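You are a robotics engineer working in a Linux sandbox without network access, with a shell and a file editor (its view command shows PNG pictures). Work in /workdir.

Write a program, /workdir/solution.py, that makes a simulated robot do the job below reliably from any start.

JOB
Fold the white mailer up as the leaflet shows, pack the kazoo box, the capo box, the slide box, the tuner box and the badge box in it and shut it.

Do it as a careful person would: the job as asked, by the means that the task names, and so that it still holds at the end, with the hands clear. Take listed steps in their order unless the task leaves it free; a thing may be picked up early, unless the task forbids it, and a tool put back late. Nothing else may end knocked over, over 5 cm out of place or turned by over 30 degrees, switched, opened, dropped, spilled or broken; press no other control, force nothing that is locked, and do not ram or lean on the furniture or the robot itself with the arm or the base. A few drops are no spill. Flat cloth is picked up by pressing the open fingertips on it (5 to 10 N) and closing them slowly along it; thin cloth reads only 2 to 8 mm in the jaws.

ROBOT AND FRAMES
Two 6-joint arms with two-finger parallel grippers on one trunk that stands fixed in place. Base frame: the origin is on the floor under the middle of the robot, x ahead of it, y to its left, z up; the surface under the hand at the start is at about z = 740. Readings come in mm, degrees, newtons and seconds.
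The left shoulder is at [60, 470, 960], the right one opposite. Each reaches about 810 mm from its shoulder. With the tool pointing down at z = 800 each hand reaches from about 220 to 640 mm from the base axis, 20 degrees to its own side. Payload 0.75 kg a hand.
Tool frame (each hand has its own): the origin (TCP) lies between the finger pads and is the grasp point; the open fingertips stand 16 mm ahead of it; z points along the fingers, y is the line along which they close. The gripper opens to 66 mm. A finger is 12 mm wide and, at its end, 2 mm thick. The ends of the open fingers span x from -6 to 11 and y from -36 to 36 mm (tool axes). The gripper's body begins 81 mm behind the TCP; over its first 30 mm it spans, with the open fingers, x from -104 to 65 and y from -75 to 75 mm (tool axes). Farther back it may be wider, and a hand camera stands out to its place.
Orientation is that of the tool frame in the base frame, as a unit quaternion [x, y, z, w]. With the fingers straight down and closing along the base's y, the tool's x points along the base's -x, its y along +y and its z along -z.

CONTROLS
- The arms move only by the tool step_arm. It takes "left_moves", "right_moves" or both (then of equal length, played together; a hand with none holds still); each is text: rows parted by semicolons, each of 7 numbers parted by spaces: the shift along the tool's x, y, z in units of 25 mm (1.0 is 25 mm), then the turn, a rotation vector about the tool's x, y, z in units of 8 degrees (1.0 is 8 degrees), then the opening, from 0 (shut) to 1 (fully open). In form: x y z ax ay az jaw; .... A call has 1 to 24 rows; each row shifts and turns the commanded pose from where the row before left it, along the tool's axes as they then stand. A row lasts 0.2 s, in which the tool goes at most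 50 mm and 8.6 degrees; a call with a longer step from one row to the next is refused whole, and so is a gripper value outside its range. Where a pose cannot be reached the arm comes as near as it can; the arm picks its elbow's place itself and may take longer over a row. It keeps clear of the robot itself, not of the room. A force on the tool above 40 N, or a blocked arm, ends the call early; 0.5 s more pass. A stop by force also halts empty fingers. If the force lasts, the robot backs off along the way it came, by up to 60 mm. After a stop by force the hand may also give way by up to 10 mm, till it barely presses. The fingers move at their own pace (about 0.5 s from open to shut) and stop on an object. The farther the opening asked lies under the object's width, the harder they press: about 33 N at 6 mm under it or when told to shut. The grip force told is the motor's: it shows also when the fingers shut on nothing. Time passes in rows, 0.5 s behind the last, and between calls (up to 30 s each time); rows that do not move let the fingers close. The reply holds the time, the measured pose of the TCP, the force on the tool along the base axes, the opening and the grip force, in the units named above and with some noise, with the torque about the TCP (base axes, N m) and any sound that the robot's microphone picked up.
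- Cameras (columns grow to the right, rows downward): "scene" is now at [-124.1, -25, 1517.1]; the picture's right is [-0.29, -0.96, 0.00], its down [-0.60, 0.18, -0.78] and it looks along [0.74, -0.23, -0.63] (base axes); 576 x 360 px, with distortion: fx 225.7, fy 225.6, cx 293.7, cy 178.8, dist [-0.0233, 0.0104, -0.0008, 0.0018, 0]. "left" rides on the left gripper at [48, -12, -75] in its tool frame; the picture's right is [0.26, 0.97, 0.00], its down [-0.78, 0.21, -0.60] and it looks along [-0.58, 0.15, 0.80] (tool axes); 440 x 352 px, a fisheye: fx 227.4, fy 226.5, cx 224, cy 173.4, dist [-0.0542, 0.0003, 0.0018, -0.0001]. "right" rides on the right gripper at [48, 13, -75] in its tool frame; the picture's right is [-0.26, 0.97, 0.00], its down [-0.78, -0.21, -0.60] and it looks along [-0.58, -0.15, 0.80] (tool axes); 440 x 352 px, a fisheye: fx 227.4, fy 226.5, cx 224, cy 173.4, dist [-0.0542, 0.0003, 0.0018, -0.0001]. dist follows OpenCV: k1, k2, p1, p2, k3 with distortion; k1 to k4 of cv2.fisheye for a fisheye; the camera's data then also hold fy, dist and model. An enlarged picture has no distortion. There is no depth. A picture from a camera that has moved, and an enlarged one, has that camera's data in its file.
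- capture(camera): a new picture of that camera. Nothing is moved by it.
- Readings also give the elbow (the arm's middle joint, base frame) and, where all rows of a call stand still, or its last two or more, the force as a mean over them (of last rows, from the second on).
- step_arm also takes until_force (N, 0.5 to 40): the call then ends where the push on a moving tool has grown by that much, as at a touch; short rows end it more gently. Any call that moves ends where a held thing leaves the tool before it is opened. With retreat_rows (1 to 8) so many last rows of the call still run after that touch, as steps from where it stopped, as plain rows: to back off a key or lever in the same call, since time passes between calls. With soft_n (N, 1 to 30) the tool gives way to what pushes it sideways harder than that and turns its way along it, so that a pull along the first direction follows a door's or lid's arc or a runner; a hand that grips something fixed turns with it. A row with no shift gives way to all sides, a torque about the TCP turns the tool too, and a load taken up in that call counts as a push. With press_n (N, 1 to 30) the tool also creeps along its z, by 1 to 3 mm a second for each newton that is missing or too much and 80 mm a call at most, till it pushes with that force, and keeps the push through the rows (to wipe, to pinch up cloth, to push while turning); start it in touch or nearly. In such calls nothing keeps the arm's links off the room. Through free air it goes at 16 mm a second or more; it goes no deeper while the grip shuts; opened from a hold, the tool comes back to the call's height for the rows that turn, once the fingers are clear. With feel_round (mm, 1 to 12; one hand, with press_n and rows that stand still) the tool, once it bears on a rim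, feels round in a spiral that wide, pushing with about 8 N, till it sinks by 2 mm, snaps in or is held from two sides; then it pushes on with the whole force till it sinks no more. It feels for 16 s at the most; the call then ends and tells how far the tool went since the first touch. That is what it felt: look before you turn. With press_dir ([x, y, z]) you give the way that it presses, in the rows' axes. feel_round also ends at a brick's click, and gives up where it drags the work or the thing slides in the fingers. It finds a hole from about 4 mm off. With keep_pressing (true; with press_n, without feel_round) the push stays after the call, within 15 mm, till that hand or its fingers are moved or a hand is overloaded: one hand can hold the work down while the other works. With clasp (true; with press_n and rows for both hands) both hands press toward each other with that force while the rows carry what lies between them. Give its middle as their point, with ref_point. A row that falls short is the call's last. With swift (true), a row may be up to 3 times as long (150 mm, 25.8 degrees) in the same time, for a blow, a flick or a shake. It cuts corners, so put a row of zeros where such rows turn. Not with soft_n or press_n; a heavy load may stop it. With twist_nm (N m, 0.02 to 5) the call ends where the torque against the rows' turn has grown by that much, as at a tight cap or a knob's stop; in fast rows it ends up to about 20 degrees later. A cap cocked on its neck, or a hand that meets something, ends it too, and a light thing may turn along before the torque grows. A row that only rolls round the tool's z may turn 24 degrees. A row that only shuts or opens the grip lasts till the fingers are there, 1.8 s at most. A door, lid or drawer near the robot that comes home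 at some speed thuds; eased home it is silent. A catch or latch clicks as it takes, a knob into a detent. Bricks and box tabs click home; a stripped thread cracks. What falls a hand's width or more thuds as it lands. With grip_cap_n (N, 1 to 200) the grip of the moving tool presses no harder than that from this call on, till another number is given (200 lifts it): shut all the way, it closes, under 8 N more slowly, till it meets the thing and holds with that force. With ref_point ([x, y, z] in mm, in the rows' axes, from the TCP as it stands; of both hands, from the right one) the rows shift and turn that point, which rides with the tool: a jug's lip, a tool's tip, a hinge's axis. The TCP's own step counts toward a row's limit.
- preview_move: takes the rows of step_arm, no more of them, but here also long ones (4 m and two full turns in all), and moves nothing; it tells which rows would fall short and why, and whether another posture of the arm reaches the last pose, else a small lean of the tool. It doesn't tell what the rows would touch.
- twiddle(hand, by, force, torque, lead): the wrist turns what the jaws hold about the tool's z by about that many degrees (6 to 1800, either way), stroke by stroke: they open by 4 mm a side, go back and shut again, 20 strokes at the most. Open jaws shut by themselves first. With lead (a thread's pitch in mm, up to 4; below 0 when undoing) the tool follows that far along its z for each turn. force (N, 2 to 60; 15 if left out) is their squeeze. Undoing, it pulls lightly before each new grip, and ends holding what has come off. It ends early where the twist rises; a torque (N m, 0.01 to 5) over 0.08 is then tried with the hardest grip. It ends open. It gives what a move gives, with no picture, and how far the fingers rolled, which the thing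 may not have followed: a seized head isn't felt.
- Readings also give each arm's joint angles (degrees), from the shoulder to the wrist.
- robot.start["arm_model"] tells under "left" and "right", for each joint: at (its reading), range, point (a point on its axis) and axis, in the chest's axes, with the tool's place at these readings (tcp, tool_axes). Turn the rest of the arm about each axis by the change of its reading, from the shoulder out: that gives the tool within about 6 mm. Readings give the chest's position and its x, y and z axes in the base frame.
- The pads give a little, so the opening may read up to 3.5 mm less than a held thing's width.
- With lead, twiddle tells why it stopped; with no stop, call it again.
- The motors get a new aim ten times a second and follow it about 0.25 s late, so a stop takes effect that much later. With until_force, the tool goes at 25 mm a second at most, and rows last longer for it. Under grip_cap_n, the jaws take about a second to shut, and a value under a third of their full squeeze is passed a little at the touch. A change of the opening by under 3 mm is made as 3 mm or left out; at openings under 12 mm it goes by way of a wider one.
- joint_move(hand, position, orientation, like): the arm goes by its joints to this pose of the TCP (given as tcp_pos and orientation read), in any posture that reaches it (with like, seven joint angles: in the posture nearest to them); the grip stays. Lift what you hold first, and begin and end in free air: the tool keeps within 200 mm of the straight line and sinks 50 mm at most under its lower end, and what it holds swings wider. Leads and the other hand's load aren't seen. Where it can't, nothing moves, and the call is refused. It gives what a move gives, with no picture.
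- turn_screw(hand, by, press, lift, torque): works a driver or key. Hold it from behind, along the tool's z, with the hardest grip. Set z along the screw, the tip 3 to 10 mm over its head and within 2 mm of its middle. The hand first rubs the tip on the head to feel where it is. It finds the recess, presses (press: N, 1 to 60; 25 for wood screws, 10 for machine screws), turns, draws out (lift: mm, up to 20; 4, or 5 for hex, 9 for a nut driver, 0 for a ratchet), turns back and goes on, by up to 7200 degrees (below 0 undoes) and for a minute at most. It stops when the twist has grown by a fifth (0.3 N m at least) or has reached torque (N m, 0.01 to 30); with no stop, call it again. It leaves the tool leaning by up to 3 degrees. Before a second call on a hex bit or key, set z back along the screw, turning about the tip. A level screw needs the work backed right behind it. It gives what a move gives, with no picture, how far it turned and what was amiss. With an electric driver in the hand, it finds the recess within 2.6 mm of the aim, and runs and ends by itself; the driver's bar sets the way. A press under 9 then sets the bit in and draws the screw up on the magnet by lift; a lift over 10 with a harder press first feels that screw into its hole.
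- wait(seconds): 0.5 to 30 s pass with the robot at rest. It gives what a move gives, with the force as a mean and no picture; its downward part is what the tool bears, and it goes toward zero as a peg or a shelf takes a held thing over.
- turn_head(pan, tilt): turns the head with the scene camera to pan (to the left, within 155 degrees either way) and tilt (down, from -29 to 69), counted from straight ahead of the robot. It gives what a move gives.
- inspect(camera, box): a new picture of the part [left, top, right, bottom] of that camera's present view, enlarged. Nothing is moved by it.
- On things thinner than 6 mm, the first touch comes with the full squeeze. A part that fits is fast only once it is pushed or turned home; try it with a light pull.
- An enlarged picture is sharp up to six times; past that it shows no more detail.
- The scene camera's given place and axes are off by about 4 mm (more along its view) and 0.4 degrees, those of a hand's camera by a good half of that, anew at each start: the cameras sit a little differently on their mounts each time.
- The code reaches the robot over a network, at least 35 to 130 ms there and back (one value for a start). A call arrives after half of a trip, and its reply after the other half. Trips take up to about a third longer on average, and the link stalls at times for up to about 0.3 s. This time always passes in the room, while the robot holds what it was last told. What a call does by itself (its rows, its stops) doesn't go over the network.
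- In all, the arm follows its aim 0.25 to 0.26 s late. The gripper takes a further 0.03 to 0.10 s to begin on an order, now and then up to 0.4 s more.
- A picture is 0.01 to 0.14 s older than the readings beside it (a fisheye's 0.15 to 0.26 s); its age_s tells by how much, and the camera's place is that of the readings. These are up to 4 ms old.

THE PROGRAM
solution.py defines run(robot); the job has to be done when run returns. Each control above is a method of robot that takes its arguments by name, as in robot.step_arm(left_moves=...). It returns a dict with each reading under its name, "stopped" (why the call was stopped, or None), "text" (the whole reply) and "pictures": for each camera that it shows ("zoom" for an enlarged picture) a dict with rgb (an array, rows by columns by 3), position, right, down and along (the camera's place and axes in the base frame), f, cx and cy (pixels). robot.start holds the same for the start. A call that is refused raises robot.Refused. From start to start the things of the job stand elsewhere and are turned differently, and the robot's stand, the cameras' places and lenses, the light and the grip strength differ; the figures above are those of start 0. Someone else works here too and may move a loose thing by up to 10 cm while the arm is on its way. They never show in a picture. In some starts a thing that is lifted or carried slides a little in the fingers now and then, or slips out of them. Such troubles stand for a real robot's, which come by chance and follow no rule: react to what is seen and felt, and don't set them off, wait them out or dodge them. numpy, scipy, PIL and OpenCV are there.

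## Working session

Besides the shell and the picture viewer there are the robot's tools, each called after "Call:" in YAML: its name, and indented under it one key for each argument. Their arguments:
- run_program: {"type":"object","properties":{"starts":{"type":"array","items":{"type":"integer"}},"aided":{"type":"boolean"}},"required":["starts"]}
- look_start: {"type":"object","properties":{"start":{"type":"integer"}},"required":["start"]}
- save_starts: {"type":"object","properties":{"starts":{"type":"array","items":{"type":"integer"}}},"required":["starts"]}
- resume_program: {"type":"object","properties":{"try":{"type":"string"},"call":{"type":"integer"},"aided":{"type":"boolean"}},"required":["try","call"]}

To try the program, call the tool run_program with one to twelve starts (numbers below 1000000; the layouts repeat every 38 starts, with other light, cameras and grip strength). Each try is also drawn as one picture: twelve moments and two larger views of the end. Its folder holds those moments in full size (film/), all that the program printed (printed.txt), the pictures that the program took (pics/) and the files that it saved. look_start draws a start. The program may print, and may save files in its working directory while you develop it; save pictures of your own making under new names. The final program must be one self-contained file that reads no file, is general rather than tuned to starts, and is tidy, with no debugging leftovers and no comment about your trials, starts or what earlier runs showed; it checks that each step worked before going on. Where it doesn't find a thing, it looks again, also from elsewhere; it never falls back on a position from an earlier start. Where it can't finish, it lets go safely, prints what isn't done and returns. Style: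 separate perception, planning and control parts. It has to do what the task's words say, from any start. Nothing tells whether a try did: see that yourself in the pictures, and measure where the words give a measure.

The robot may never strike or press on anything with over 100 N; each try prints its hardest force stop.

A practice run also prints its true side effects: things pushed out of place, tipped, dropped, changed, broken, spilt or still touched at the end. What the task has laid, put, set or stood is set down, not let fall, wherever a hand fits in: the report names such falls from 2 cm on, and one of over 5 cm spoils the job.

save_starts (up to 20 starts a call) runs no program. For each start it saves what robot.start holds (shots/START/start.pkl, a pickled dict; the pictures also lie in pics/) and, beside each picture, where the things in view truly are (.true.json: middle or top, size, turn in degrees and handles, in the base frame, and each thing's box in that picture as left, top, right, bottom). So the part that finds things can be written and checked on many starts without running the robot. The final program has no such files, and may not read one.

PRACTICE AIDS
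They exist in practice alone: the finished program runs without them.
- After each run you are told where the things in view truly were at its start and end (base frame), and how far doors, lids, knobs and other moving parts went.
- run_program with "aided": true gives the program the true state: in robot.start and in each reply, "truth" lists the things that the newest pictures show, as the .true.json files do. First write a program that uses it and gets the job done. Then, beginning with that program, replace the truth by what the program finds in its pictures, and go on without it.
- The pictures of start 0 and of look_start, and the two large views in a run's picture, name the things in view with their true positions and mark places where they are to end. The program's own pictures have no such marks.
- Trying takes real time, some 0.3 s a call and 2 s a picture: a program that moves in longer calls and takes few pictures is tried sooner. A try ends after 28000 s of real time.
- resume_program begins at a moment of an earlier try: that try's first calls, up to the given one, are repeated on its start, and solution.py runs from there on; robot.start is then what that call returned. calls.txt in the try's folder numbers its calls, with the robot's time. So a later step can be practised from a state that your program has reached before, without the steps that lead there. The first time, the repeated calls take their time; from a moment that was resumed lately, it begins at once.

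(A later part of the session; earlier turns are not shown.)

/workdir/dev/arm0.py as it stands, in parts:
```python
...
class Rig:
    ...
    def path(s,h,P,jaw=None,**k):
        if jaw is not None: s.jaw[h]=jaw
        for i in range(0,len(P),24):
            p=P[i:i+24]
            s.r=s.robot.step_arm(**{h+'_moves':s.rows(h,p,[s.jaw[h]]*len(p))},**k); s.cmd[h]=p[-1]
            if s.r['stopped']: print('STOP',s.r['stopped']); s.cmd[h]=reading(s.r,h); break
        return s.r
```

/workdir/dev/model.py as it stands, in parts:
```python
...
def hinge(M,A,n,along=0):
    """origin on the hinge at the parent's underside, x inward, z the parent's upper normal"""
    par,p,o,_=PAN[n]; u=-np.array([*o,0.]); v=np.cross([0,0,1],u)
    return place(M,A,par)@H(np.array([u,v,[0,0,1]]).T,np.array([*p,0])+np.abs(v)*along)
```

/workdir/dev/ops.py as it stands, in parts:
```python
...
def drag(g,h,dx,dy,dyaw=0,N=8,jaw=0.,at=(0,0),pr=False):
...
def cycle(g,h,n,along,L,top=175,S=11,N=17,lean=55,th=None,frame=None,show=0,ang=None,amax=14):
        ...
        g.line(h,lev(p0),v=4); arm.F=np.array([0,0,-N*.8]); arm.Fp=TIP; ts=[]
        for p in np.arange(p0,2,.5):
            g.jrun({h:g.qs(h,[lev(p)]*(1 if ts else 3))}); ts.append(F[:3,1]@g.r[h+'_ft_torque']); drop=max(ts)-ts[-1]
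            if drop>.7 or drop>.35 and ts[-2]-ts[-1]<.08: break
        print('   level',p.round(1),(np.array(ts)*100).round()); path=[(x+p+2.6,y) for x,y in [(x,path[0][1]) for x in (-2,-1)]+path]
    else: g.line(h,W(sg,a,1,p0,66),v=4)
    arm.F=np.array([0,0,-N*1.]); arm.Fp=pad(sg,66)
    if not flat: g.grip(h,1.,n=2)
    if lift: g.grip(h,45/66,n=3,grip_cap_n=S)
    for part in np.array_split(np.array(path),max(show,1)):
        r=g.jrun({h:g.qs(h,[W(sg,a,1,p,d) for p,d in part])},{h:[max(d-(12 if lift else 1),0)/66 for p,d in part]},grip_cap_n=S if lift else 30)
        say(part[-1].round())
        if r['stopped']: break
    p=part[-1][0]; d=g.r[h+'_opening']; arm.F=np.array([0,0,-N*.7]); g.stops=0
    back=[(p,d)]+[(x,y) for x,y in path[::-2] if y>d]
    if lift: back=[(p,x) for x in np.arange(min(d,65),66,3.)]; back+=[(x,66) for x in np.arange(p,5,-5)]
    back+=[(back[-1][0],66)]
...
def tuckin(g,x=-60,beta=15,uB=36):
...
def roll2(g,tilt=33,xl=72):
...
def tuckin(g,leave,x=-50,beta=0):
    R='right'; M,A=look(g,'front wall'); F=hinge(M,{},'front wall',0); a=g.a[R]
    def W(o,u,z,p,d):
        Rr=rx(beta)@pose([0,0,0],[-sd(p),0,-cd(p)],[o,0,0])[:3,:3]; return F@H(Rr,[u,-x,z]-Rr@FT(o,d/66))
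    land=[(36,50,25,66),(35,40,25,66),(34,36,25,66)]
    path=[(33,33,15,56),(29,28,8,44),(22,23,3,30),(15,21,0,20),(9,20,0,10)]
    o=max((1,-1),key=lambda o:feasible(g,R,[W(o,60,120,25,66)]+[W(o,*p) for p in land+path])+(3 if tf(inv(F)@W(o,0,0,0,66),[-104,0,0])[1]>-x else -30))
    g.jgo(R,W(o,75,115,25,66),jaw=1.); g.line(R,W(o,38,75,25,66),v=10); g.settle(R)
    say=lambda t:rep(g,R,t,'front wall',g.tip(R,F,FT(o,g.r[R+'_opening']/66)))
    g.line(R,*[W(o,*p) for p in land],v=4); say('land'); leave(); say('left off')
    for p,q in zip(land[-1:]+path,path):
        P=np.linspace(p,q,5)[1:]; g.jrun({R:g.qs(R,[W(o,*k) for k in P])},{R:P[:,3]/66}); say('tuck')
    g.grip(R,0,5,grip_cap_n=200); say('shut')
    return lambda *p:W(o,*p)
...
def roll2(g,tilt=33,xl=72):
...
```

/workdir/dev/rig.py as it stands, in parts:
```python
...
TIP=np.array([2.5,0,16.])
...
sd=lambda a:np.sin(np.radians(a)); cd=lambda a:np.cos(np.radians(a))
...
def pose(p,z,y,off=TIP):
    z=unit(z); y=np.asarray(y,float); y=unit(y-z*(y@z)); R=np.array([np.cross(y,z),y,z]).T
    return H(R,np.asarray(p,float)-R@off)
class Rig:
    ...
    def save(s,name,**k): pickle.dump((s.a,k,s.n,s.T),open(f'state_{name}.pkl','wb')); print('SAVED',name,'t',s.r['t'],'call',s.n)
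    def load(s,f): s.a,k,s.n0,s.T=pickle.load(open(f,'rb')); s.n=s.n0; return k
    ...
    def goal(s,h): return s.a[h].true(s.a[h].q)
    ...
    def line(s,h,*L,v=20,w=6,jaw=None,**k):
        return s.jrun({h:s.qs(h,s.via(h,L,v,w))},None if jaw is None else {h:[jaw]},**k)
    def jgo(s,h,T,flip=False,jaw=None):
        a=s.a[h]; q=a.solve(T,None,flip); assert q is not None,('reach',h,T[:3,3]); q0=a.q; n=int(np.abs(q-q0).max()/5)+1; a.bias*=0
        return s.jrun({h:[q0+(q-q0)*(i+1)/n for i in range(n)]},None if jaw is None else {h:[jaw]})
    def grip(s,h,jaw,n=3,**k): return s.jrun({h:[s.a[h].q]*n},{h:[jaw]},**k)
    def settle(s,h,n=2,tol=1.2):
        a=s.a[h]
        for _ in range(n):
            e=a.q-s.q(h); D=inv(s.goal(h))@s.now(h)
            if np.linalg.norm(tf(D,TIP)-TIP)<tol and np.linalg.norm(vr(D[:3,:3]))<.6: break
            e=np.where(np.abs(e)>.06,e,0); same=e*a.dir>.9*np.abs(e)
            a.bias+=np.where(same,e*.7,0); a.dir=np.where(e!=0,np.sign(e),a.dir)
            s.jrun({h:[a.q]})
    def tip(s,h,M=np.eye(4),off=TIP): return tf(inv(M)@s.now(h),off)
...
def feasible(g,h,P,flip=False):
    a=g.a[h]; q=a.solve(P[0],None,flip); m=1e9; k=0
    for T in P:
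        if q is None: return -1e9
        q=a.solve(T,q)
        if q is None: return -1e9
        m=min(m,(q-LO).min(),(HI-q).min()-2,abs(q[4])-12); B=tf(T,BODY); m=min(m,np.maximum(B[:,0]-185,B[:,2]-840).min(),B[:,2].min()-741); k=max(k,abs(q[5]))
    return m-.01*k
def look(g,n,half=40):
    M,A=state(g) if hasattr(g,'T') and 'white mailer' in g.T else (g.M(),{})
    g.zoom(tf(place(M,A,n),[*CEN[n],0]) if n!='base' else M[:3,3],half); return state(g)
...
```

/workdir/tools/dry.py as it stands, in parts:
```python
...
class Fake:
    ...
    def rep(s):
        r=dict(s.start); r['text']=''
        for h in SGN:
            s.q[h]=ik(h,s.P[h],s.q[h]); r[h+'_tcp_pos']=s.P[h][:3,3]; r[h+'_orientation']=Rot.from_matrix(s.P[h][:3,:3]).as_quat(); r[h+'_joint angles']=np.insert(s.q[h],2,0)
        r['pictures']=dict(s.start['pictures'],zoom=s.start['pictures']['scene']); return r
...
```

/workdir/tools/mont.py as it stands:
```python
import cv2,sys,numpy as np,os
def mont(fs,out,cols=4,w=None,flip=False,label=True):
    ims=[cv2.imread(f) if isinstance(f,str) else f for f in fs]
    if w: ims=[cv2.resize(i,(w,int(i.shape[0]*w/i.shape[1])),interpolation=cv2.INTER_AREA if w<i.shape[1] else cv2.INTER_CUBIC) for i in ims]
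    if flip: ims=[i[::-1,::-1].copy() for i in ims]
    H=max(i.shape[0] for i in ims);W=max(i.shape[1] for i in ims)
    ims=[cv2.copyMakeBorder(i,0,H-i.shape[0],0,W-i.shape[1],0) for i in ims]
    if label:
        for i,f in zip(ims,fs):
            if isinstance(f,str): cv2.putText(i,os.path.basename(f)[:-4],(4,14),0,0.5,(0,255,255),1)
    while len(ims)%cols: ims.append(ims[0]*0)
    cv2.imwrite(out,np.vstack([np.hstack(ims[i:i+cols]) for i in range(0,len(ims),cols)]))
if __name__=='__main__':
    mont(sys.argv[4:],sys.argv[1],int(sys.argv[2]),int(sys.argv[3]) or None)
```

```bash
cd /workdir; grep -h -B2 "^cycle" runs/028_start24/printed.txt runs/030_start24/printed.txt | grep -v "^--" | cut -c1-130 | head -40; cat tools/stiff.py | head -30
```

```text
   [15. 61.] [ 2.  -1.9  0.8] [-10.8  -3.1   5.4] 54.5 5.2 angle 19
   [33. 59.] [ 0.7 -2.4  0.8] [-11.1  -4.    5.1] 45.5 0.1 angle 4
cycle left side a=9 (1, 8) 0 -> 4 moved [-7. -3.] call 53
   [15. 61.] [ 4.3 -0.4  0.6] [-12.1  -3.    8.2] 55.7 6.7 angle 24
   [33. 59.] [-2.4 -0.8  1. ] [-10.8  -2.5   7.3] 49.0 8.3 angle 39
cycle left side a=9 (1, 8) 4 -> 14 moved [-10.  -2.] call 70
   [26. 58.] [-2.2 -0.8  0.8] [-11.7  -3.6   7.1] 49.0 10.9 angle 39
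   [51. 53.] [-1.7 -1.4  1.5] [-8.2 -0.7 14.5] 47.6 10.8 angle 65
cycle left side a=10 (1, 8) 14 -> 30 moved [-12.  -4.] call 85
   [26. 53.] [-1.  -0.3  1. ] [-11.8  -3.3   7.4] 42.0 6.6 angle 58
   [51. 45.] [-0.2 -0.6  4.9] [-5.6  0.7 19.6] 35.7 9.4 angle 88
cycle left side a=14 (1, 8) 30 -> 43 moved [-13.  -3.] call 100
   [27. 40.] [22.  -1.6  0.6] [-10.9  -4.    8.1] 39.7 0.1 angle 92
   [44. 14.] [18.4 -1.7  1.4] [-1.2  1.1  6.8] 12.5 4.0 angle 135
cycle left side a=25 (1, 8) 43 -> 73 moved [-7. -3.] call 115
STOP stopped in row 13 (right hand): the held thing left the tool; the commanded pose is now the measured
   [40. 27.] [42.4 -0.2  4.7] [-2.1 -0.6  2.8] 25.2 1.9 angle 139
cycle left side a=47 (1, 8) 73 -> 79 moved [-7. -3.] call 130
   level -1.5 [ 36.  19.  17.  10.  15.  16.  26.  12.  21.  16. -36.]
   [34. 59.] [ 2.3 -0.5  1.2] [-8.   1.8 11. ] 45.5 0.1 angle 10
cycle right side a=9 (1, 0) 0 -> 10 moved [3. 0.] call 167
   [51. 55.] [1.9 0.2 1.1] [-16.    0.   19.9] 49.0 10.1 angle 62
cycle right side a=10 (1, 0) 10 -> 27 moved [4. 0.] call 180
   [51. 47.] [ 4.6 -2.4  1.6] [-14.2  -1.5  19.5] 42.0 9.2 angle 83
cycle right side a=14 (1, 0) 27 -> 41 moved [7. 1.] call 194
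   [51. 34.] [ 9.4 -0.9  1.1] [-13.5  -1.1  15.5] 21.5 0.2 angle 117
cycle right side a=14 (1, 0) 41 -> 61 moved [1. 1.] call 208
   [46. 22.] [32.8 -0.1  0.7] [-16.5  -2.7  22.1] 20.3 0.0 angle 136
cycle right side a=37 (1, 0) 61 -> 74 moved [0. 0.] call 222
import sys,pickle; sys.path.insert(0,'dev')
from base import *
exec(open('tools/cal2.py').read().split('for s in')[0].split('precision=2)')[1])
np.set_printoptions(suppress=True,linewidth=200,precision=3)
for s,hs in ((24,{'right':range(0,11),'left':range(36,60)}),(22,{'right':range(0,27)})):
  m,log=pickle.load(open(f'runs/007_start{s}/cal.pkl','rb'))
  for h,idx in hs.items():
    E=[];TT=[];G=[]
    for i in idx:
        hh,T,r,p=log[i]; q=ik(h,reading(r,h),joints(r,h)); e=q-ik(h,T,q)
        J=jac(h,q); J[:3]/=1000
        TT.append(J.T@np.r_[r[h+'_contact_force'],r[h+'_ft_torque']]); E.append(e); G.append(grav(h,q))
    E,TT,G=map(np.array,(E,TT,G))
    for j in range(6):
        A=np.c_[E[:,j],G[:,j],np.ones(len(E))]; c=np.linalg.lstsq(A,TT[:,j],rcond=None)[0]
        print(s,h,j,'K,g,c',c,'res',np.std(TT[:,j]-A@c).round(3),'range',TT[:,j].min().round(2),TT[:,j].max().round(2),'g',G[:,j].min().round(2),G[:,j].max().round(2))
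log=pickle.load(open('runs/008_start24/fr.pkl','rb'))
for h in SGN:
    L=[l for l in log if l[0]==h]; d=np.array([l[2]-l[1] for l in L]); e=np.array([l[3]-l[2] for l in L]); G=np.array([grav(h,l[2]) for l in L]); v=d/np.array([l[5] for l in L])[:,None]
    for j in range(6):
      o=[]
      for sg in (1,-1):
        k=d[:,j]*sg>2.2; A=np.c_[G[k,j],v[k,j],np.ones(k.sum())]; c=np.linalg.lstsq(A,e[k,j],rcond=None)[0]
        o+=[sg,k.sum(),c,np.std(e[k,j]-A@c).round(2)]
      print(h,j,*o)
```

```bash
cd /workdir; sed -i "s/if lift: g.grip(h,45\/66,n=3,grip_cap_n=S)/if lift:\n        g.grip(h,45\/66,n=3 if S>8 else 7,grip_cap_n=S)\n        if show: say('shut')/" dev/ops.py; cat > solution.py <<'E'
import sys; sys.path.insert(0,'/workdir/dev')
from ops import *
def run(robot):
    g=Rig(robot); g.load('/workdir/runs/031_start24/state_1.pkl'); L='left'; R=h='right'
    drag(g,h,45,50,N=12); g.save('0')
    k=dict(N=22,S=5,amax=5,ang=lambda A:A.get('inner wall',0)+A.get('wall top',0),show=4)
    cycle(g,h,'wall top',0,56.5,lean=42,**k); print(g.T['white mailer wall top']['now'],g.T['white mailer inner wall']['now']); g.save('1')
E
python3 tools/dry.py 24 runs/031_start24/state_1.pkl
```

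```text
dry ok 34 calls 140 rows
```

Call:
resume_program:
  try: "runs/031_start24"
  call: 297
  aided: true

```text
start 24: the program ran to its end; ended at 526 s after 39 calls; force stops 0; side effects: none; picture: runs/040_start24/film.png
truly, at the start (base frame, mm): white mailer middle [394.0, -132.0, 741.0], turned -165.0 degrees; kazoo box middle [549.0, 202.0, 760.0], turned -100.0 degrees; white mailer inside top [395.0, -134.0, 743.0], turned -165.0 degrees; capo box middle [478.0, 219.0, 759.0], turned -107.0 degrees; slide box middle [407.0, 236.0, 761.0], turned -98.0 degrees; tuner box middle [342.0, 297.0, 760.0], turned -106.0 degrees; badge box middle [322.0, 211.0, 758.0], turned -99.0 degrees; white mailer front wall middle [364.0, -18.0, 741.0], turned to -0.0 degrees (shut 90.0, open 0.0); order board middle [434.0, 230.0, 744.0], turned -103.0 degrees; white mailer wall top middle [357.0, 11.0, 741.0], turned to -0.0 degrees (shut 90.0, open 0.0); white mailer inner wall middle [349.0, 39.0, 741.0], turned to -0.0 degrees (shut 90.0, open 0.0); white mailer right front ear middle [236.0, -52.0, 741.0], turned to -0.0 degrees (shut 90.0, open 0.0); white mailer right side middle [265.0, -166.0, 741.0], turned to 0.0 degrees (shut 90.0, open 0.0); white mailer left front ear middle [493.0, 15.0, 741.0], turned to -0.0 degrees (shut 90.0, open 0.0); white mailer left side middle [523.0, -99.0, 741.0], turned to 0.0 degrees (shut 90.0, open 0.0); white mailer back wall middle [424.0, -247.0, 741.0], turned to -0.0 degrees (shut 90.0, open 0.0)
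truly, at the end (base frame, mm): white mailer middle [392.0, -278.0, 742.0], turned -158.0 degrees; kazoo box middle [549.0, 202.0, 760.0], turned -100.0 degrees; white mailer inside top [392.0, -279.0, 743.0], turned -158.0 degrees; capo box middle [478.0, 219.0, 759.0], turned -107.0 degrees; slide box middle [407.0, 236.0, 761.0], turned -98.0 degrees; tuner box middle [342.0, 297.0, 760.0], turned -106.0 degrees; badge box middle [322.0, 211.0, 758.0], turned -99.0 degrees; white mailer inner wall middle [325.0, -113.0, 742.0], turned to -0.2 degrees (shut 90.0, open 0.0); white mailer wall top middle [336.0, -140.0, 742.0], turned to 0.9 degrees (shut 90.0, open 0.0); white mailer front wall middle [347.0, -168.0, 742.0], turned to -0.0 degrees (shut 90.0, open 0.0); white mailer left front ear middle [433.0, -158.0, 773.0], turned to 75.5 degrees (shut 90.0, open 0.0); white mailer right front ear middle [276.0, -223.0, 775.0], turned to 77.5 degrees (shut 90.0, open 0.0); white mailer left side middle [495.0, -236.0, 768.0], turned to 79.3 degrees (shut 90.0, open 0.0); white mailer right side middle [286.0, -321.0, 767.0], turned to 73.8 degrees (shut 90.0, open 0.0); white mailer left back ear middle [505.0, -335.0, 773.0], turned to 75.1 degrees (shut 90.0, open 0.0); white mailer right back ear middle [348.0, -403.0, 775.0], turned to 68.0 degrees (shut 90.0, open 0.0)
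truly, parts that move: white mailer front wall turns from 90 (shut) to 0 (open) degrees: -0 at the start, -0.1 to 0.6 on the way, -0 at the end; white mailer wall top turns from 90 (shut) to 0 (open) degrees: -0 at the start, -0 to 13.4 on the way, 0.9 at the end; white mailer inner wall turns from 90 (shut) to 0 (open) degrees: -0 at the start, -0.2 to 12.3 on the way, -0.2 at the end; white mailer right front ear turns from 90 (shut) to 0 (open) degrees: -0 at the start, -0 to 77.5 on the way, 77.5 at the end; white mailer right side turns from 90 (shut) to 0 (open) degrees: 0 at the start, 0 to 74.2 on the way, 73.8 at the end; white mailer left front ear turns from 90 (shut) to 0 (open) degrees: -0 at the start, -0 to 75.5 on the way, 75.5 at the end; white mailer left side turns from 90 (shut) to 0 (open) degrees: 0 at the start, 0 to 79.5 on the way, 79.3 at the end; white mailer back wall turns from 90 (shut) to 0 (open) degrees: -0 at the start, -0 to -0 on the way, -0 at the end
drag [39. 41.] -2.1 -> [ 392. -273.]
SAVED 0 t 495.4 call 309
   level -2.5 [ 40.  26.  16.  12.   9.   6.  15.  14. -37.]
   shut [4.6 0.1 1.2] [-5.6  7.7 11.1] 64.1 4.6 angle 0
   [ 8. 61.] [5.1 1.1 1.4] [-7.1 10.5 11.5] 63.8 3.6 angle 13
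   [20. 61.] [2.2 0.  1.9] [-7.3 10.  12.4] 60.6 3.3 angle 26
   [32. 60.] [-1.6  0.7  2.5] [-0.5  3.2 18.5] 47.8 0.0 angle 1
   [42. 59.] [-1.2  0.6  3.1] [-1.2  1.4 21.1] 47.3 0.0 angle 1
cycle wall top a=5 (-1, 0) -0 -> 1 moved [ 0. -5.] call 336
0.9 -0.2
SAVED 1 t 526.1 call 336
```

```bash
cd /workdir; cat > solution.py <<'E'
import sys; sys.path.insert(0,'/workdir/dev')
from ops import *
def run(robot):
    g=Rig(robot); g.load('/workdir/runs/040_start24/state_0.pkl'); L='left'; R=h='right'
    k=dict(N=24,S=7.5,amax=5.5,ang=lambda A:A.get('inner wall',0)+A.get('wall top',0),show=4)
    for i in range(2):
        t=cycle(g,h,'wall top',0,56,lean=45,**k); print(g.T['white mailer wall top']['now'],g.T['white mailer inner wall']['now']); g.save(str(i))
        if t>15: break
E
python3 tools/dry.py 24 runs/040_start24/state_0.pkl
```

```text
dry ok 27 calls 103 rows
```

Call:
resume_program:
  try: "runs/040_start24"
  call: 309
  aided: true

```text
start 24: the program ran to its end; ended at 556 s after 49 calls; force stops 0; side effects: none; picture: runs/041_start24/film.png
truly, at the start (base frame, mm): white mailer middle [394.0, -132.0, 741.0], turned -165.0 degrees; kazoo box middle [549.0, 202.0, 760.0], turned -100.0 degrees; white mailer inside top [395.0, -134.0, 743.0], turned -165.0 degrees; capo box middle [478.0, 219.0, 759.0], turned -107.0 degrees; slide box middle [407.0, 236.0, 761.0], turned -98.0 degrees; tuner box middle [342.0, 297.0, 760.0], turned -106.0 degrees; badge box middle [322.0, 211.0, 758.0], turned -99.0 degrees; white mailer front wall middle [364.0, -18.0, 741.0], turned to -0.0 degrees (shut 90.0, open 0.0); order board middle [434.0, 230.0, 744.0], turned -103.0 degrees; white mailer wall top middle [357.0, 11.0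, 741.0], turned to -0.0 degrees (shut 90.0, open 0.0); white mailer inner wall middle [349.0, 39.0, 741.0], turned to -0.0 degrees (shut 90.0, open 0.0); white mailer right front ear middle [236.0, -52.0, 741.0], turned to -0.0 degrees (shut 90.0, open 0.0); white mailer right side middle [265.0, -166.0, 741.0], turned to 0.0 degrees (shut 90.0, open 0.0); white mailer left front ear middle [493.0, 15.0, 741.0], turned to -0.0 degrees (shut 90.0, open 0.0); white mailer left side middle [523.0, -99.0, 741.0], turned to 0.0 degrees (shut 90.0, open 0.0); white mailer back wall middle [424.0, -247.0, 741.0], turned to -0.0 degrees (shut 90.0, open 0.0)
truly, at the end (base frame, mm): white mailer middle [392.0, -282.0, 742.0], turned -158.0 degrees; kazoo box middle [549.0, 202.0, 760.0], turned -100.0 degrees; white mailer inside top [392.0, -283.0, 743.0], turned -158.0 degrees; capo box middle [478.0, 219.0, 759.0], turned -107.0 degrees; slide box middle [407.0, 236.0, 761.0], turned -98.0 degrees; tuner box middle [342.0, 297.0, 760.0], turned -106.0 degrees; badge box middle [322.0, 211.0, 758.0], turned -99.0 degrees; white mailer inner wall middle [325.0, -120.0, 754.0], turned to 0.1 degrees (shut 90.0, open 0.0); white mailer wall top middle [335.0, -145.0, 743.0], turned to 21.7 degrees (shut 90.0, open 0.0); white mailer front wall middle [347.0, -172.0, 742.0], turned to -0.0 degrees (shut 90.0, open 0.0); white mailer left front ear middle [433.0, -162.0, 773.0], turned to 75.5 degrees (shut 90.0, open 0.0); white mailer right front ear middle [276.0, -227.0, 775.0], turned to 77.5 degrees (shut 90.0, open 0.0); white mailer left side middle [495.0, -240.0, 768.0], turned to 79.3 degrees (shut 90.0, open 0.0); white mailer right side middle [286.0, -325.0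, 767.0], turned to 73.8 degrees (shut 90.0, open 0.0); white mailer left back ear middle [505.0, -339.0, 773.0], turned to 75.0 degrees (shut 90.0, open 0.0); white mailer right back ear middle [348.0, -407.0, 775.0], turned to 67.9 degrees (shut 90.0, open 0.0)
truly, parts that move: white mailer front wall turns from 90 (shut) to 0 (open) degrees: -0 at the start, -0.2 to 0.6 on the way, -0 at the end; white mailer wall top turns from 90 (shut) to 0 (open) degrees: -0 at the start, -0 to 51.3 on the way, 21.7 at the end; white mailer inner wall turns from 90 (shut) to 0 (open) degrees: -0 at the start, -1.1 to 14.7 on the way, 0.1 at the end; white mailer right front ear turns from 90 (shut) to 0 (open) degrees: -0 at the start, -0 to 77.5 on the way, 77.5 at the end; white mailer right side turns from 90 (shut) to 0 (open) degrees: 0 at the start, 0 to 74.2 on the way, 73.8 at the end; white mailer left front ear turns from 90 (shut) to 0 (open) degrees: -0 at the start, -0 to 75.5 on the way, 75.5 at the end; white mailer left side turns from 90 (shut) to 0 (open) degrees: 0 at the start, 0 to 79.5 on the way, 79.3 at the end; white mailer back wall turns from 90 (shut) to 0 (open) degrees: -0 at the start, -0 to -0 on the way, -0 at the end
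   level -2.5 [ 42.  32.  18.  14.  13.  16.  16.  21. -52.]
   shut [3.5 0.5 0.8] [-6.4  9.3 12. ] 62.9 8.5 angle 1
   [ 9. 61.] [3.7 1.2 1.5] [-7.6 11.  11.9] 62.6 7.4 angle 14
   [21. 60.] [2.5 1.4 2.2] [-7.3  7.9  9.6] 60.6 6.3 angle 28
   [33. 60.] [1.8 1.6 2.5] [-1.5  1.  26.4] 58.9 6.2 angle 40
   [45. 59.] [0.5 1.4 3.5] [-4.1  6.2 22.1] 56.5 4.3 angle 52
cycle wall top a=6 (-1, 0) -0 -> 12 moved [ 0. -7.] call 338
13.0 -1.1
SAVED 0 t 527.0 call 338
   shut [ 5.7 -0.2  0.7] [ 2.4 -0.8 27.4] 63.5 9.1 angle 13
   [10. 59.] [ 5.5 -0.1  1.3] [-5.9 11.2 13.2] 62.6 6.2 angle 26
   [22. 58.] [4.7 0.2 2.2] [-3.9  8.9 14. ] 60.6 5.8 angle 41
   [34. 57.] [ 3.2 -0.1  2.8] [-3.6  3.3 25. ] 57.7 7.1 angle 54
   [45. 56.] [1.6 0.1 3.6] [-2.   4.8 26.1] 55.4 4.8 angle 64
cycle wall top a=6 (-1, 0) 12 -> 22 moved [ 0. -2.] call 358
21.7 0.1
SAVED 1 t 556.3 call 358
```

```bash
cd /workdir; cat > solution.py <<'E'
import sys; sys.path.insert(0,'/workdir/dev')
from ops import *
def run(robot):
    g=Rig(robot); g.load('/workdir/runs/041_start24/state_1.pkl'); L='left'; R=h='right'
    M,A=look(g,'base'); drag(g,h,441-M[0,3],-178-M[1,3],N=12)
    g.save('0')
    W=roll2(g)
    def leave(): g.a[L].F*=0; g.line(L,W(15,72),W(-60,120),v=10)
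    V=tuckin(g,leave)
    g.save('2')
    g.grip(R,.9); rep(g,R,'open','front wall')
E
python3 tools/dry.py 24 runs/041_start24/state_1.pkl
```

```text
dry ok 34 calls 257 rows
```

Call:
resume_program:
  try: "runs/041_start24"
  call: 358
  aided: true

```text
start 24: the program ran to its end; ended at 637 s after 67 calls; force stops 0; side effects: fanbox inner is still touched; picture: runs/042_start24/film.png
truly, at the start (base frame, mm): white mailer middle [394.0, -132.0, 741.0], turned -165.0 degrees; kazoo box middle [549.0, 202.0, 760.0], turned -100.0 degrees; white mailer inside top [395.0, -134.0, 743.0], turned -165.0 degrees; capo box middle [478.0, 219.0, 759.0], turned -107.0 degrees; slide box middle [407.0, 236.0, 761.0], turned -98.0 degrees; tuner box middle [342.0, 297.0, 760.0], turned -106.0 degrees; badge box middle [322.0, 211.0, 758.0], turned -99.0 degrees; white mailer front wall middle [364.0, -18.0, 741.0], turned to -0.0 degrees (shut 90.0, open 0.0); order board middle [434.0, 230.0, 744.0], turned -103.0 degrees; white mailer wall top middle [357.0, 11.0, 741.0], turned to -0.0 degrees (shut 90.0, open 0.0); white mailer inner wall middle [349.0, 39.0, 741.0], turned to -0.0 degrees (shut 90.0, open 0.0); white mailer right front ear middle [236.0, -52.0, 741.0], turned to -0.0 degrees (shut 90.0, open 0.0); white mailer right side middle [265.0, -166.0, 741.0], turned to 0.0 degrees (shut 90.0, open 0.0); white mailer left front ear middle [493.0, 15.0, 741.0], turned to -0.0 degrees (shut 90.0, open 0.0); white mailer left side middle [523.0, -99.0, 741.0], turned to 0.0 degrees (shut 90.0, open 0.0); white mailer back wall middle [424.0, -247.0, 741.0], turned to -0.0 degrees (shut 90.0, open 0.0)
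truly, at the end (base frame, mm): white mailer middle [439.0, -190.0, 741.0], turned -162.0 degrees; kazoo box middle [549.0, 202.0, 760.0], turned -100.0 degrees; white mailer inside top [440.0, -192.0, 743.0], turned -162.0 degrees; capo box middle [478.0, 219.0, 759.0], turned -107.0 degrees; slide box middle [407.0, 236.0, 761.0], turned -98.0 degrees; tuner box middle [342.0, 297.0, 760.0], turned -106.0 degrees; badge box middle [322.0, 211.0, 758.0], turned -99.0 degrees; white mailer left front ear middle [486.0, -82.0, 769.0], turned to 89.4 degrees (shut 90.0, open 0.0); white mailer wall top middle [411.0, -103.0, 795.0], turned to 82.9 degrees (shut 90.0, open 0.0); white mailer inner wall middle [419.0, -126.0, 780.0], turned to 46.7 degrees (shut 90.0, open 0.0); white mailer front wall middle [410.0, -101.0, 768.0], turned to 86.9 degrees (shut 90.0, open 0.0); white mailer left side middle [541.0, -157.0, 768.0], turned to 88.8 degrees (shut 90.0, open 0.0); white mailer right front ear middle [338.0, -130.0, 769.0], turned to 89.4 degrees (shut 90.0, open 0.0); white mailer right side middle [337.0, -223.0, 768.0], turned to 88.8 degrees (shut 90.0, open 0.0); white mailer left back ear middle [544.0, -257.0, 769.0], turned to 75.0 degrees (shut 90.0, open 0.0); white mailer back wall middle [476.0, -302.0, 741.0], turned to 0.0 degrees (shut 90.0, open 0.0)
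truly, parts that move: white mailer front wall turns from 90 (shut) to 0 (open) degrees: -0 at the start, -0.2 to 90.5 on the way, 86.9 at the end; white mailer wall top turns from 90 (shut) to 0 (open) degrees: -0 at the start, -0 to 96.9 on the way, 82.9 at the end; white mailer inner wall turns from 90 (shut) to 0 (open) degrees: -0 at the start, -1.1 to 64.3 on the way, 46.7 at the end; white mailer right front ear turns from 90 (shut) to 0 (open) degrees: -0 at the start, -0 to 90.1 on the way, 89.4 at the end; white mailer right side turns from 90 (shut) to 0 (open) degrees: 0 at the start, 0 to 91.9 on the way, 88.8 at the end; white mailer left front ear turns from 90 (shut) to 0 (open) degrees: -0 at the start, -0 to 108.7 on the way, 89.4 at the end; white mailer left side turns from 90 (shut) to 0 (open) degrees: 0 at the start, 0 to 90 on the way, 88.8 at the end; white mailer back wall turns from 90 (shut) to 0 (open) degrees: -0 at the start, -0 to 0.1 on the way, 0 at the end
drag [48. 89.] -2.6 -> [ 440. -193.]
SAVED 0 t 572.1 call 371
   pinch jaw 2 33 F 2 3 9 lbe=75 ls=79 rbe=68 rfe=78 rs=69 M=437,-194,741 -161
   roll jaw 0 26 F -5 13 5 fw=2 iw=12 wt=57 M=437,-196,741 -161 [-73.2 -68.8  45.2] [-71.9 -72.   46.4]
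   roll jaw 0 26 F -6 14 2 fw=35 iw=10 M=437,-196,741 -161 [-38.9 -65.6  67.6] [-36.6 -72.   70.4]
   roll jaw 0 25 F -6 14 2 fw=55 lfe=79 wt=56 M=437,-196,741 -161 [-12.3 -65.7  79.8] [-11.2 -72.   81. ]
   erect jaw 0 26 F -5 11 2 rfe=89 rs=92 M=437,-196,741 -161
   roll jaw 0 26 F -7 16 1 fw=78 iw=6 lfe=86 wt=47 M=437,-196,741 -161 [ 15.6 -65.5  83.3] [ 17.9 -72.   85.6]
   roll jaw 0 26 F -8 17 4 fw=90 lfe=101 M=438,-195,741 -161 [ 38.  -65.4  80.8] [ 37.6 -72.   77.5]
   roll jaw 0 26 F -6 14 9 iw=14 lfe=109 wt=66 M=438,-195,741 -161 [ 45.5 -65.3  65.5] [ 43.2 -72.   57.5]
   roll jaw 0 25 F 8 -17 7 fw=89 iw=27 lfe=107 wt=70 M=438,-195,741 -161 [ 45.  -65.4  57.1] [ 38.1 -72.   37.3]
SAVED roll t 608.2 call 399
   off jaw 0 26 F 6 -11 6 ls=88 rs=88 wt=72 M=438,-195,741 -161
SAVED off t 611.6 call 402
   land jaw 66 0 F -2 -3 7 iw=25 lfe=90 ls=89 rs=89 wt=92 M=438,-194,741 -161 [33.3 51.  39.6]
   left off jaw 66 0 F -0 -2 4 iw=24 lfe=90 wt=94 M=437,-191,741 -161 [33.  50.4 37.5]
   tuck jaw 55 0 F -11 -7 4 iw=22 M=436,-188,741 -161 [30.6 50.5 37.4]
   tuck jaw 44 0 F -11 -8 5 iw=25 wt=97 M=436,-185,741 -161 [25.7 51.7 33.9]
STOP stopped in row 4 (right hand): the held thing left the tool; the commanded pose is now the measured 
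   tuck jaw 29 5 F 6 5 3 iw=43 M=436,-187,741 -161 [16.4 52.7 30.5]
   tuck jaw 22 6 F -10 -12 4 iw=53 M=439,-189,741 -162 [13.3 55.7 31.3]
   tuck jaw 16 33 F -3 -4 6 iw=64 M=439,-190,741 -162 [ 9.1 55.8 31.4]
   shut jaw 16 33 F -3 -4 5  M=439,-190,741 -162 [ 9.  55.8 31.4]
SAVED 2 t 635.0 call 423
   open jaw 59 0 F -2 -3 3 fw=87 iw=47 ls=89 rs=89 wt=83 M=439,-190,741 -162
```

```bash
cd /workdir; python3 - <<'E'
s=open('dev/ops.py').read()
i=s.rindex('    land=[(36,50'); j=s.rindex('    o=max((1,-1),key=lambda o:feasible(g,R,[W(o,60,120')
s=s[:i]+"""    land=[(48,50,25,66),(47,40,25,66),(44,31,22,66)]
    path=[(37,21,15,54),(27,13,10,36),(18,10,5,20),(9,10,0,9)]
"""+s[j:]
s=s.replace("g.line(R,W(o,38,75,25,66),v=10); g.settle(R)\n    say=","g.line(R,W(o,49,75,25,66),v=10); g.settle(R)\n    say=")
open('dev/ops.py','w').write(s)
E
cat > solution.py <<'E'
import sys; sys.path.insert(0,'/workdir/dev')
from ops import *
def run(robot):
    g=Rig(robot); F=g.load('/workdir/runs/042_start24/state_off.pkl')['F']; L='left'; R=h='right'
    W=lambda u,z:F@pose([u,-72,z],[sd(33),0,-cd(33)],[0,1,0])
    def leave(): g.a[L].F*=0; g.line(L,W(15,72),W(-60,120),v=10)
    V=tuckin(g,leave)
    g.save('2')
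    g.grip(R,.5); rep(g,R,'open','front wall'); g.line(R,V(20,100,0,33)); rep(g,R,'off','front wall'); g.save('3')
E
python3 tools/dry.py 24 runs/042_start24/state_off.pkl
```

```text
dry ok 11 calls 76 rows
```

Call:
resume_program:
  try: "runs/042_start24"
  call: 402
  aided: true

```text
start 24: the program ran to its end; ended at 636 s after 23 calls; force stops 0; side effects: fanbox front is still touched; fanbox inner is still touched; picture: runs/043_start24/film.png
truly, at the start (base frame, mm): white mailer middle [394.0, -132.0, 741.0], turned -165.0 degrees; kazoo box middle [549.0, 202.0, 760.0], turned -100.0 degrees; white mailer inside top [395.0, -134.0, 743.0], turned -165.0 degrees; capo box middle [478.0, 219.0, 759.0], turned -107.0 degrees; slide box middle [407.0, 236.0, 761.0], turned -98.0 degrees; tuner box middle [342.0, 297.0, 760.0], turned -106.0 degrees; badge box middle [322.0, 211.0, 758.0], turned -99.0 degrees; white mailer front wall middle [364.0, -18.0, 741.0], turned to -0.0 degrees (shut 90.0, open 0.0); order board middle [434.0, 230.0, 744.0], turned -103.0 degrees; white mailer wall top middle [357.0, 11.0, 741.0], turned to -0.0 degrees (shut 90.0, open 0.0); white mailer inner wall middle [349.0, 39.0, 741.0], turned to -0.0 degrees (shut 90.0, open 0.0); white mailer right front ear middle [236.0, -52.0, 741.0], turned to -0.0 degrees (shut 90.0, open 0.0); white mailer right side middle [265.0, -166.0, 741.0], turned to 0.0 degrees (shut 90.0, open 0.0); white mailer left front ear middle [493.0, 15.0, 741.0], turned to -0.0 degrees (shut 90.0, open 0.0); white mailer left side middle [523.0, -99.0, 741.0], turned to 0.0 degrees (shut 90.0, open 0.0); white mailer back wall middle [424.0, -247.0, 741.0],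 turned to -0.0 degrees (shut 90.0, open 0.0)
truly, at the end (base frame, mm): white mailer middle [436.0, -182.0, 805.0], turned -160.0 degrees; kazoo box middle [549.0, 202.0, 760.0], turned -100.0 degrees; white mailer inside top [437.0, -184.0, 806.0], turned -160.0 degrees; capo box middle [478.0, 219.0, 759.0], turned -107.0 degrees; slide box middle [407.0, 236.0, 761.0], turned -98.0 degrees; tuner box middle [342.0, 297.0, 760.0], turned -106.0 degrees; badge box middle [322.0, 211.0, 758.0], turned -99.0 degrees; white mailer left front ear middle [482.0, -81.0, 853.0], turned to 89.4 degrees (shut 90.0, open 0.0); white mailer inner wall middle [414.0, -124.0, 854.0], turned to 72.4 degrees (shut 90.0, open 0.0); white mailer front wall middle [407.0, -103.0, 851.0], turned to 87.6 degrees (shut 90.0, open 0.0); white mailer wall top middle [409.0, -111.0, 878.0], turned to 72.0 degrees (shut 90.0, open 0.0); white mailer right front ear middle [334.0, -133.0, 850.0], turned to 89.4 degrees (shut 90.0, open 0.0); white mailer left side middle [539.0, -152.0, 833.0], turned to 87.7 degrees (shut 90.0, open 0.0); white mailer right side middle [336.0, -224.0, 829.0], turned to 87.7 degrees (shut 90.0, open 0.0); white mailer left back ear middle [544.0, -250.0, 813.0], turned to 75.0 degrees (shut 90.0, open 0.0); white mailer back wall middle [475.0, -291.0, 780.0], turned to 1.8 degrees (shut 90.0, open 0.0)
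truly, parts that move: white mailer front wall turns from 90 (shut) to 0 (open) degrees: -0 at the start, -0 to 90.5 on the way, 87.6 at the end; white mailer wall top turns from 90 (shut) to 0 (open) degrees: -0 at the start, -0 to 97.4 on the way, 72 at the end; white mailer inner wall turns from 90 (shut) to 0 (open) degrees: -0 at the start, -0 to 97.5 on the way, 72.4 at the end; white mailer right front ear turns from 90 (shut) to 0 (open) degrees: -0 at the start, -0 to 90 on the way, 89.4 at the end; white mailer right side turns from 90 (shut) to 0 (open) degrees: 0 at the start, 0 to 91.9 on the way, 87.7 at the end; white mailer left front ear turns from 90 (shut) to 0 (open) degrees: -0 at the start, -0 to 108.7 on the way, 89.4 at the end; white mailer left side turns from 90 (shut) to 0 (open) degrees: 0 at the start, 0 to 90.5 on the way, 87.7 at the end; white mailer back wall turns from 90 (shut) to 0 (open) degrees: -0 at the start, -0 to 1.8 on the way, 1.8 at the end
   land jaw 66 0 F -9 -7 5 fw=88 iw=25 lbe=75 lfe=93 ls=90 rbe=68 rfe=90 rs=89 wt=91 M=438,-194,741 -161 [43.4 50.7 36. ]
   left off jaw 66 0 F -8 -7 4 fw=87 lfe=89 ls=89 wt=93 M=438,-194,741 -161 [43.1 51.1 34.7]
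   tuck jaw 53 0 F -9 -6 6 iw=28 wt=97 M=438,-188,741 -161 [35.3 52.4 28.4]
   tuck jaw 36 1 F -10 -9 8 iw=45 M=438,-190,741 -161 [23.4 52.9 23.5]
   tuck jaw 21 7 F -12 -10 10 iw=64 wt=96 M=439,-193,741 -161 [14.2 53.3 22.4]
   tuck jaw 13 21 F -12 -12 12 iw=97 ls=88 rs=88 wt=74 M=440,-193,741 -161 [ 8.5 54.9 23.4]
   shut jaw 13 20 F -13 -12 13  M=440,-193,741 -161 [ 8.3 55.1 23.4]
SAVED 2 t 632.8 call 421
   open jaw 33 0 F -4 -5 2 fw=88 iw=80 M=439,-189,741 -161
   off jaw 33 2 F -3 -2 -6 bw=2 iw=72 wt=72 M=436,-182,805 -160 tilt 13
SAVED 3 t 635.8 call 425
```

```bash
cd /workdir; cat > solution.py <<'E'
import sys; sys.path.insert(0,'/workdir/dev')
from ops import *
def run(robot):
    g=Rig(robot); g.load('/workdir/runs/043_start24/state_2.pkl'); L='left'; R=h='right'
    M,A=look(g,'front wall'); F=hinge(M,{},'front wall',0); T=g.goal(R); a=g.a[R]
    say=lambda t:rep(g,R,t,'front wall',g.tip(R,F))
    V=lambda u,z:H(T[:3,:3],tf(F,[u,50,z])-T[:3,:3]@TIP)
    g.line(R,V(12,12),jaw=30/66); g.grip(R,30/66); say('open')
    a.F=np.array([0,0,-8.]); a.Fp=TIP; g.line(R,V(12,2),v=2); say('down')
    a.F*=0; g.line(R,V(10,6),v=2); say('up')
    g.grip(R,0,6,grip_cap_n=200); say('shut')
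    g.save('2')
    g.grip(R,.5); say('open')
E
python3 tools/dry.py 24 runs/043_start24/state_2.pkl
```

```text
dry ok 6 calls 22 rows
```

Call:
resume_program:
  try: "runs/043_start24"
  call: 421
  aided: true

```text
start 24: the program ran to its end; ended at 642 s after 13 calls; force stops 0; side effects: none; picture: runs/044_start24/film.png
truly, at the start (base frame, mm): white mailer middle [394.0, -132.0, 741.0], turned -165.0 degrees; kazoo box middle [549.0, 202.0, 760.0], turned -100.0 degrees; white mailer inside top [395.0, -134.0, 743.0], turned -165.0 degrees; capo box middle [478.0, 219.0, 759.0], turned -107.0 degrees; slide box middle [407.0, 236.0, 761.0], turned -98.0 degrees; tuner box middle [342.0, 297.0, 760.0], turned -106.0 degrees; badge box middle [322.0, 211.0, 758.0], turned -99.0 degrees; white mailer front wall middle [364.0, -18.0, 741.0], turned to -0.0 degrees (shut 90.0, open 0.0); order board middle [434.0, 230.0, 744.0], turned -103.0 degrees; white mailer wall top middle [357.0, 11.0, 741.0], turned to -0.0 degrees (shut 90.0, open 0.0); white mailer inner wall middle [349.0, 39.0, 741.0], turned to -0.0 degrees (shut 90.0, open 0.0); white mailer right front ear middle [236.0, -52.0, 741.0], turned to -0.0 degrees (shut 90.0, open 0.0); white mailer right side middle [265.0, -166.0, 741.0], turned to 0.0 degrees (shut 90.0, open 0.0); white mailer left front ear middle [493.0, 15.0, 741.0], turned to -0.0 degrees (shut 90.0, open 0.0); white mailer left side middle [523.0, -99.0, 741.0], turned to 0.0 degrees (shut 90.0, open 0.0); white mailer back wall middle [424.0, -247.0, 741.0], turned to -0.0 degrees (shut 90.0, open 0.0)
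truly, at the end (base frame, mm): white mailer middle [444.0, -199.0, 741.0], turned -161.0 degrees; kazoo box middle [549.0, 202.0, 760.0], turned -100.0 degrees; white mailer inside top [445.0, -201.0, 743.0], turned -161.0 degrees; capo box middle [478.0, 219.0, 759.0], turned -107.0 degrees; slide box middle [407.0, 236.0, 761.0], turned -98.0 degrees; tuner box middle [342.0, 297.0, 760.0], turned -106.0 degrees; badge box middle [322.0, 211.0, 758.0], turned -99.0 degrees; white mailer inner wall middle [417.0, -119.0, 771.0], turned to 108.5 degrees (shut 90.0, open 0.0); white mailer front wall middle [414.0, -113.0, 768.0], turned to 89.8 degrees (shut 90.0, open 0.0); white mailer wall top middle [415.0, -116.0, 796.0], turned to 69.8 degrees (shut 90.0, open 0.0); white mailer left side middle [545.0, -165.0, 768.0], turned to 88.5 degrees (shut 90.0, open 0.0); white mailer right front ear middle [342.0, -141.0, 769.0], turned to 89.6 degrees (shut 90.0, open 0.0); white mailer right side middle [343.0, -234.0, 768.0], turned to 88.5 degrees (shut 90.0, open 0.0); white mailer left back ear middle [550.0, -264.0, 769.0], turned to 75.0 degrees (shut 90.0, open 0.0); white mailer back wall middle [482.0, -311.0, 742.0], turned to 0.0 degrees (shut 90.0, open 0.0); white mailer right back ear middle [401.0, -319.0, 769.0], turned to 67.9 degrees (shut 90.0, open 0.0)
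truly, parts that move: white mailer front wall turns from 90 (shut) to 0 (open) degrees: -0 at the start, -0 to 89.9 on the way, 89.8 at the end; white mailer wall top turns from 90 (shut) to 0 (open) degrees: -0 at the start, -0 to 97.4 on the way, 69.8 at the end; white mailer inner wall turns from 90 (shut) to 0 (open) degrees: -0 at the start, -0 to 108.5 on the way, 108.5 at the end; white mailer right front ear turns from 90 (shut) to 0 (open) degrees: -0 at the start, -0 to 90 on the way, 89.6 at the end; white mailer right side turns from 90 (shut) to 0 (open) degrees: 0 at the start, 0 to 90 on the way, 88.5 at the end; white mailer left front ear turns from 90 (shut) to 0 (open) degrees: -0 at the start, -0 to -0 on the way, -0 at the end; white mailer left side turns from 90 (shut) to 0 (open) degrees: 0 at the start, 0 to 90.5 on the way, 88.5 at the end; white mailer back wall turns from 90 (shut) to 0 (open) degrees: -0 at the start, -0 to 0.2 on the way, 0 at the end
   open jaw 30 1 F 10 10 -2 fw=88 iw=78 lbe=75 ls=88 rbe=68 rfe=89 rs=88 wt=73 M=442,-193,741 -161 [10.1 53.4 18.9]
   down jaw 30 1 F 2 2 4 iw=80 wt=78 M=442,-194,741 -161 [11.4 50.9  4.1]
   up jaw 30 2 F -2 -3 -5  M=440,-194,744 -161 tilt 1 [11.2 49.3  8. ]
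   shut jaw 8 31 F 8 6 -5 fw=90 iw=108 wt=72 M=445,-201,747 -161 tilt 1 [ 9.5 51.2 11.7]
SAVED 2 t 640.7 call 432
   open jaw 33 0 F 0 -0 -4 wt=70 M=444,-199,741 -161 [ 8.9 51.4 12.4]
```

```bash
cd /workdir; cat > solution.py <<'E'
import sys; sys.path.insert(0,'/workdir/dev')
from ops import *
def run(robot):
    g=Rig(robot); g.load('/workdir/runs/044_start24/state_2.pkl'); L='left'; R=h='right'
    M,A=look(g,'front wall'); F=hinge(M,{},'front wall',0); T=g.goal(R); a=g.a[R]
    say=lambda t:rep(g,R,t,'front wall',g.tip(R,F))
    g.grip(R,.5); g.line(R,H(None,[0,0,90])@T); g.save('0')
    M,A=look(g,'front wall'); F=hinge(M,{},'front wall',0)
    W=lambda z:F@pose([4,0,z],[0,0,-1],[0,1,0])
    g.jgo(R,W(85),jaw=.3); g.line(R,W(64),v=6); g.settle(R); g.line(R,W(56),v=3); a.Fp=TIP
    for N in (6,12,18,24):
        a.F=np.array([0,0,-N*1.]); r=g.grip(R,.3,3); say(N)
    print(r['text'][-500:])
    a.F*=0; g.line(R,W(120)); say('off'); g.save('1')
E
python3 tools/dry.py 24 runs/044_start24/state_2.pkl
```

```text
dry ok 10 calls 51 rows
```

Call:
resume_program:
  try: "runs/044_start24"
  call: 432
  aided: true

```text
start 24: the program ran to its end; ended at 659 s after 20 calls; force stops 0; side effects: none; picture: runs/045_start24/film.png
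truly, at the start (base frame, mm): white mailer middle [394.0, -132.0, 741.0], turned -165.0 degrees; kazoo box middle [549.0, 202.0, 760.0], turned -100.0 degrees; white mailer inside top [395.0, -134.0, 743.0], turned -165.0 degrees; capo box middle [478.0, 219.0, 759.0], turned -107.0 degrees; slide box middle [407.0, 236.0, 761.0], turned -98.0 degrees; tuner box middle [342.0, 297.0, 760.0], turned -106.0 degrees; badge box middle [322.0, 211.0, 758.0], turned -99.0 degrees; white mailer front wall middle [364.0, -18.0, 741.0], turned to -0.0 degrees (shut 90.0, open 0.0); order board middle [434.0, 230.0, 744.0], turned -103.0 degrees; white mailer wall top middle [357.0, 11.0, 741.0], turned to -0.0 degrees (shut 90.0, open 0.0); white mailer inner wall middle [349.0, 39.0, 741.0], turned to -0.0 degrees (shut 90.0, open 0.0); white mailer right front ear middle [236.0, -52.0, 741.0], turned to -0.0 degrees (shut 90.0, open 0.0); white mailer right side middle [265.0, -166.0, 741.0], turned to 0.0 degrees (shut 90.0, open 0.0); white mailer left front ear middle [493.0, 15.0, 741.0], turned to -0.0 degrees (shut 90.0, open 0.0); white mailer left side middle [523.0, -99.0, 741.0], turned to 0.0 degrees (shut 90.0, open 0.0); white mailer back wall middle [424.0, -247.0, 741.0], turned to -0.0 degrees (shut 90.0, open 0.0)
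truly, at the end (base frame, mm): white mailer middle [442.0, -202.0, 741.0], turned -161.0 degrees; white mailer inside top [442.0, -204.0, 743.0], turned -161.0 degrees; capo box middle [478.0, 219.0, 759.0], turned -107.0 degrees; slide box middle [407.0, 236.0, 761.0], turned -98.0 degrees; tuner box middle [342.0, 297.0, 760.0], turned -106.0 degrees; badge box middle [322.0, 211.0, 758.0], turned -99.0 degrees; white mailer wall top middle [413.0, -118.0, 796.0], turned to 69.9 degrees (shut 90.0, open 0.0); white mailer inner wall middle [414.0, -122.0, 771.0], turned to 108.1 degrees (shut 90.0, open 0.0); white mailer front wall middle [412.0, -115.0, 768.0], turned to 89.8 degrees (shut 90.0, open 0.0); white mailer right front ear middle [339.0, -144.0, 769.0], turned to 89.6 degrees (shut 90.0, open 0.0); white mailer right side middle [340.0, -237.0, 768.0], turned to 88.3 degrees (shut 90.0, open 0.0); white mailer left side middle [543.0, -167.0, 768.0], turned to 88.3 degrees (shut 90.0, open 0.0); white mailer left back ear middle [548.0, -267.0, 769.0], turned to 74.9 degrees (shut 90.0, open 0.0); white mailer right back ear middle [399.0, -322.0, 769.0], turned to 67.9 degrees (shut 90.0, open 0.0); white mailer back wall middle [481.0, -314.0, 741.0], turned to 0.0 degrees (shut 90.0, open 0.0); order board middle [434.0, 230.0, 744.0], turned -103.0 degrees
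truly, parts that move: white mailer front wall turns from 90 (shut) to 0 (open) degrees: -0 at the start, -0 to 89.9 on the way, 89.8 at the end; white mailer wall top turns from 90 (shut) to 0 (open) degrees: -0 at the start, -0 to 77.6 on the way, 69.9 at the end; white mailer inner wall turns from 90 (shut) to 0 (open) degrees: -0 at the start, -0 to 108.5 on the way, 108.1 at the end; white mailer right front ear turns from 90 (shut) to 0 (open) degrees: -0 at the start, -0 to 89.6 on the way, 89.6 at the end; white mailer right side turns from 90 (shut) to 0 (open) degrees: 0 at the start, 0 to 88.5 on the way, 88.3 at the end; white mailer left front ear turns from 90 (shut) to 0 (open) degrees: -0 at the start, -0 to -0 on the way, -0 at the end; white mailer left side turns from 90 (shut) to 0 (open) degrees: 0 at the start, 0 to 88.4 on the way, 88.3 at the end; white mailer back wall turns from 90 (shut) to 0 (open) degrees: -0 at the start, -0 to 0.2 on the way, 0 at the end
SAVED 0 t 643.9 call 436
   6 jaw 20 0 F -2 -2 8 fw=90 iw=108 lbe=75 ls=88 rbe=68 rfe=90 rs=88 wt=70 M=444,-199,741 -161 [ 4.1  0.2 56.2]
   12 jaw 20 0 F 2 1 12  M=444,-199,741 -161 [ 4.   0.1 55.9]
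   18 jaw 20 0 F 7 7 20  M=444,-199,741 -161 [ 4.1  0.1 55.7]
   24 jaw 20 0 F 1 1 23  M=444,-199,741 -161 [ 4.3  0.2 55.6]
ientation: [0.586, 0.81, 0.02, -0.016]
right_contact_force: [0.8, 1.2, 23.3]
right_mean force: [3.09, 3.52, 24.87]
right_ft_torque: [0.23, -0.04, -0.04]
right_opening: 19.7
right_finger_force: 0.0
right_joint angles: [43.9, 37.4, 0.0, 82.3, 2.6, 58.4, 114.4]
right_elbow: [225.0, -311.0, 1162.0]
right joints allow a turn about the tool's z of: [60.0, -290.0]
chest position: [-0.1, 0.2, 960.0]
chest axes: [[1.0, 0.0, 0.0002], [0.0, 1.0, -0.0002], [-0.0002, 0.0002, 1.0]]
head pan, tilt: [7.4, 42.2]
   off jaw 20 0 F -1 -2 -5  M=442,-202,741 -161 [  3.4  -0.9 119.5]
SAVED 1 t 658.9 call 452
```

```bash
cd /workdir; grep -il "click" runs/04[345]_start24/*.txt; tail -5 runs/045_start24/calls.txt | cut -c1-200; python3 tools/mont.py view/a.png 2 700 $(ls runs/045_start24/pics/*zoom.png | sed -n '2p;$p')
```

```text
448 656.1 s inspect
449 657.3 s step_arm
450 657.4 s inspect
451 658.9 s step_arm
452 659.0 s inspect
```

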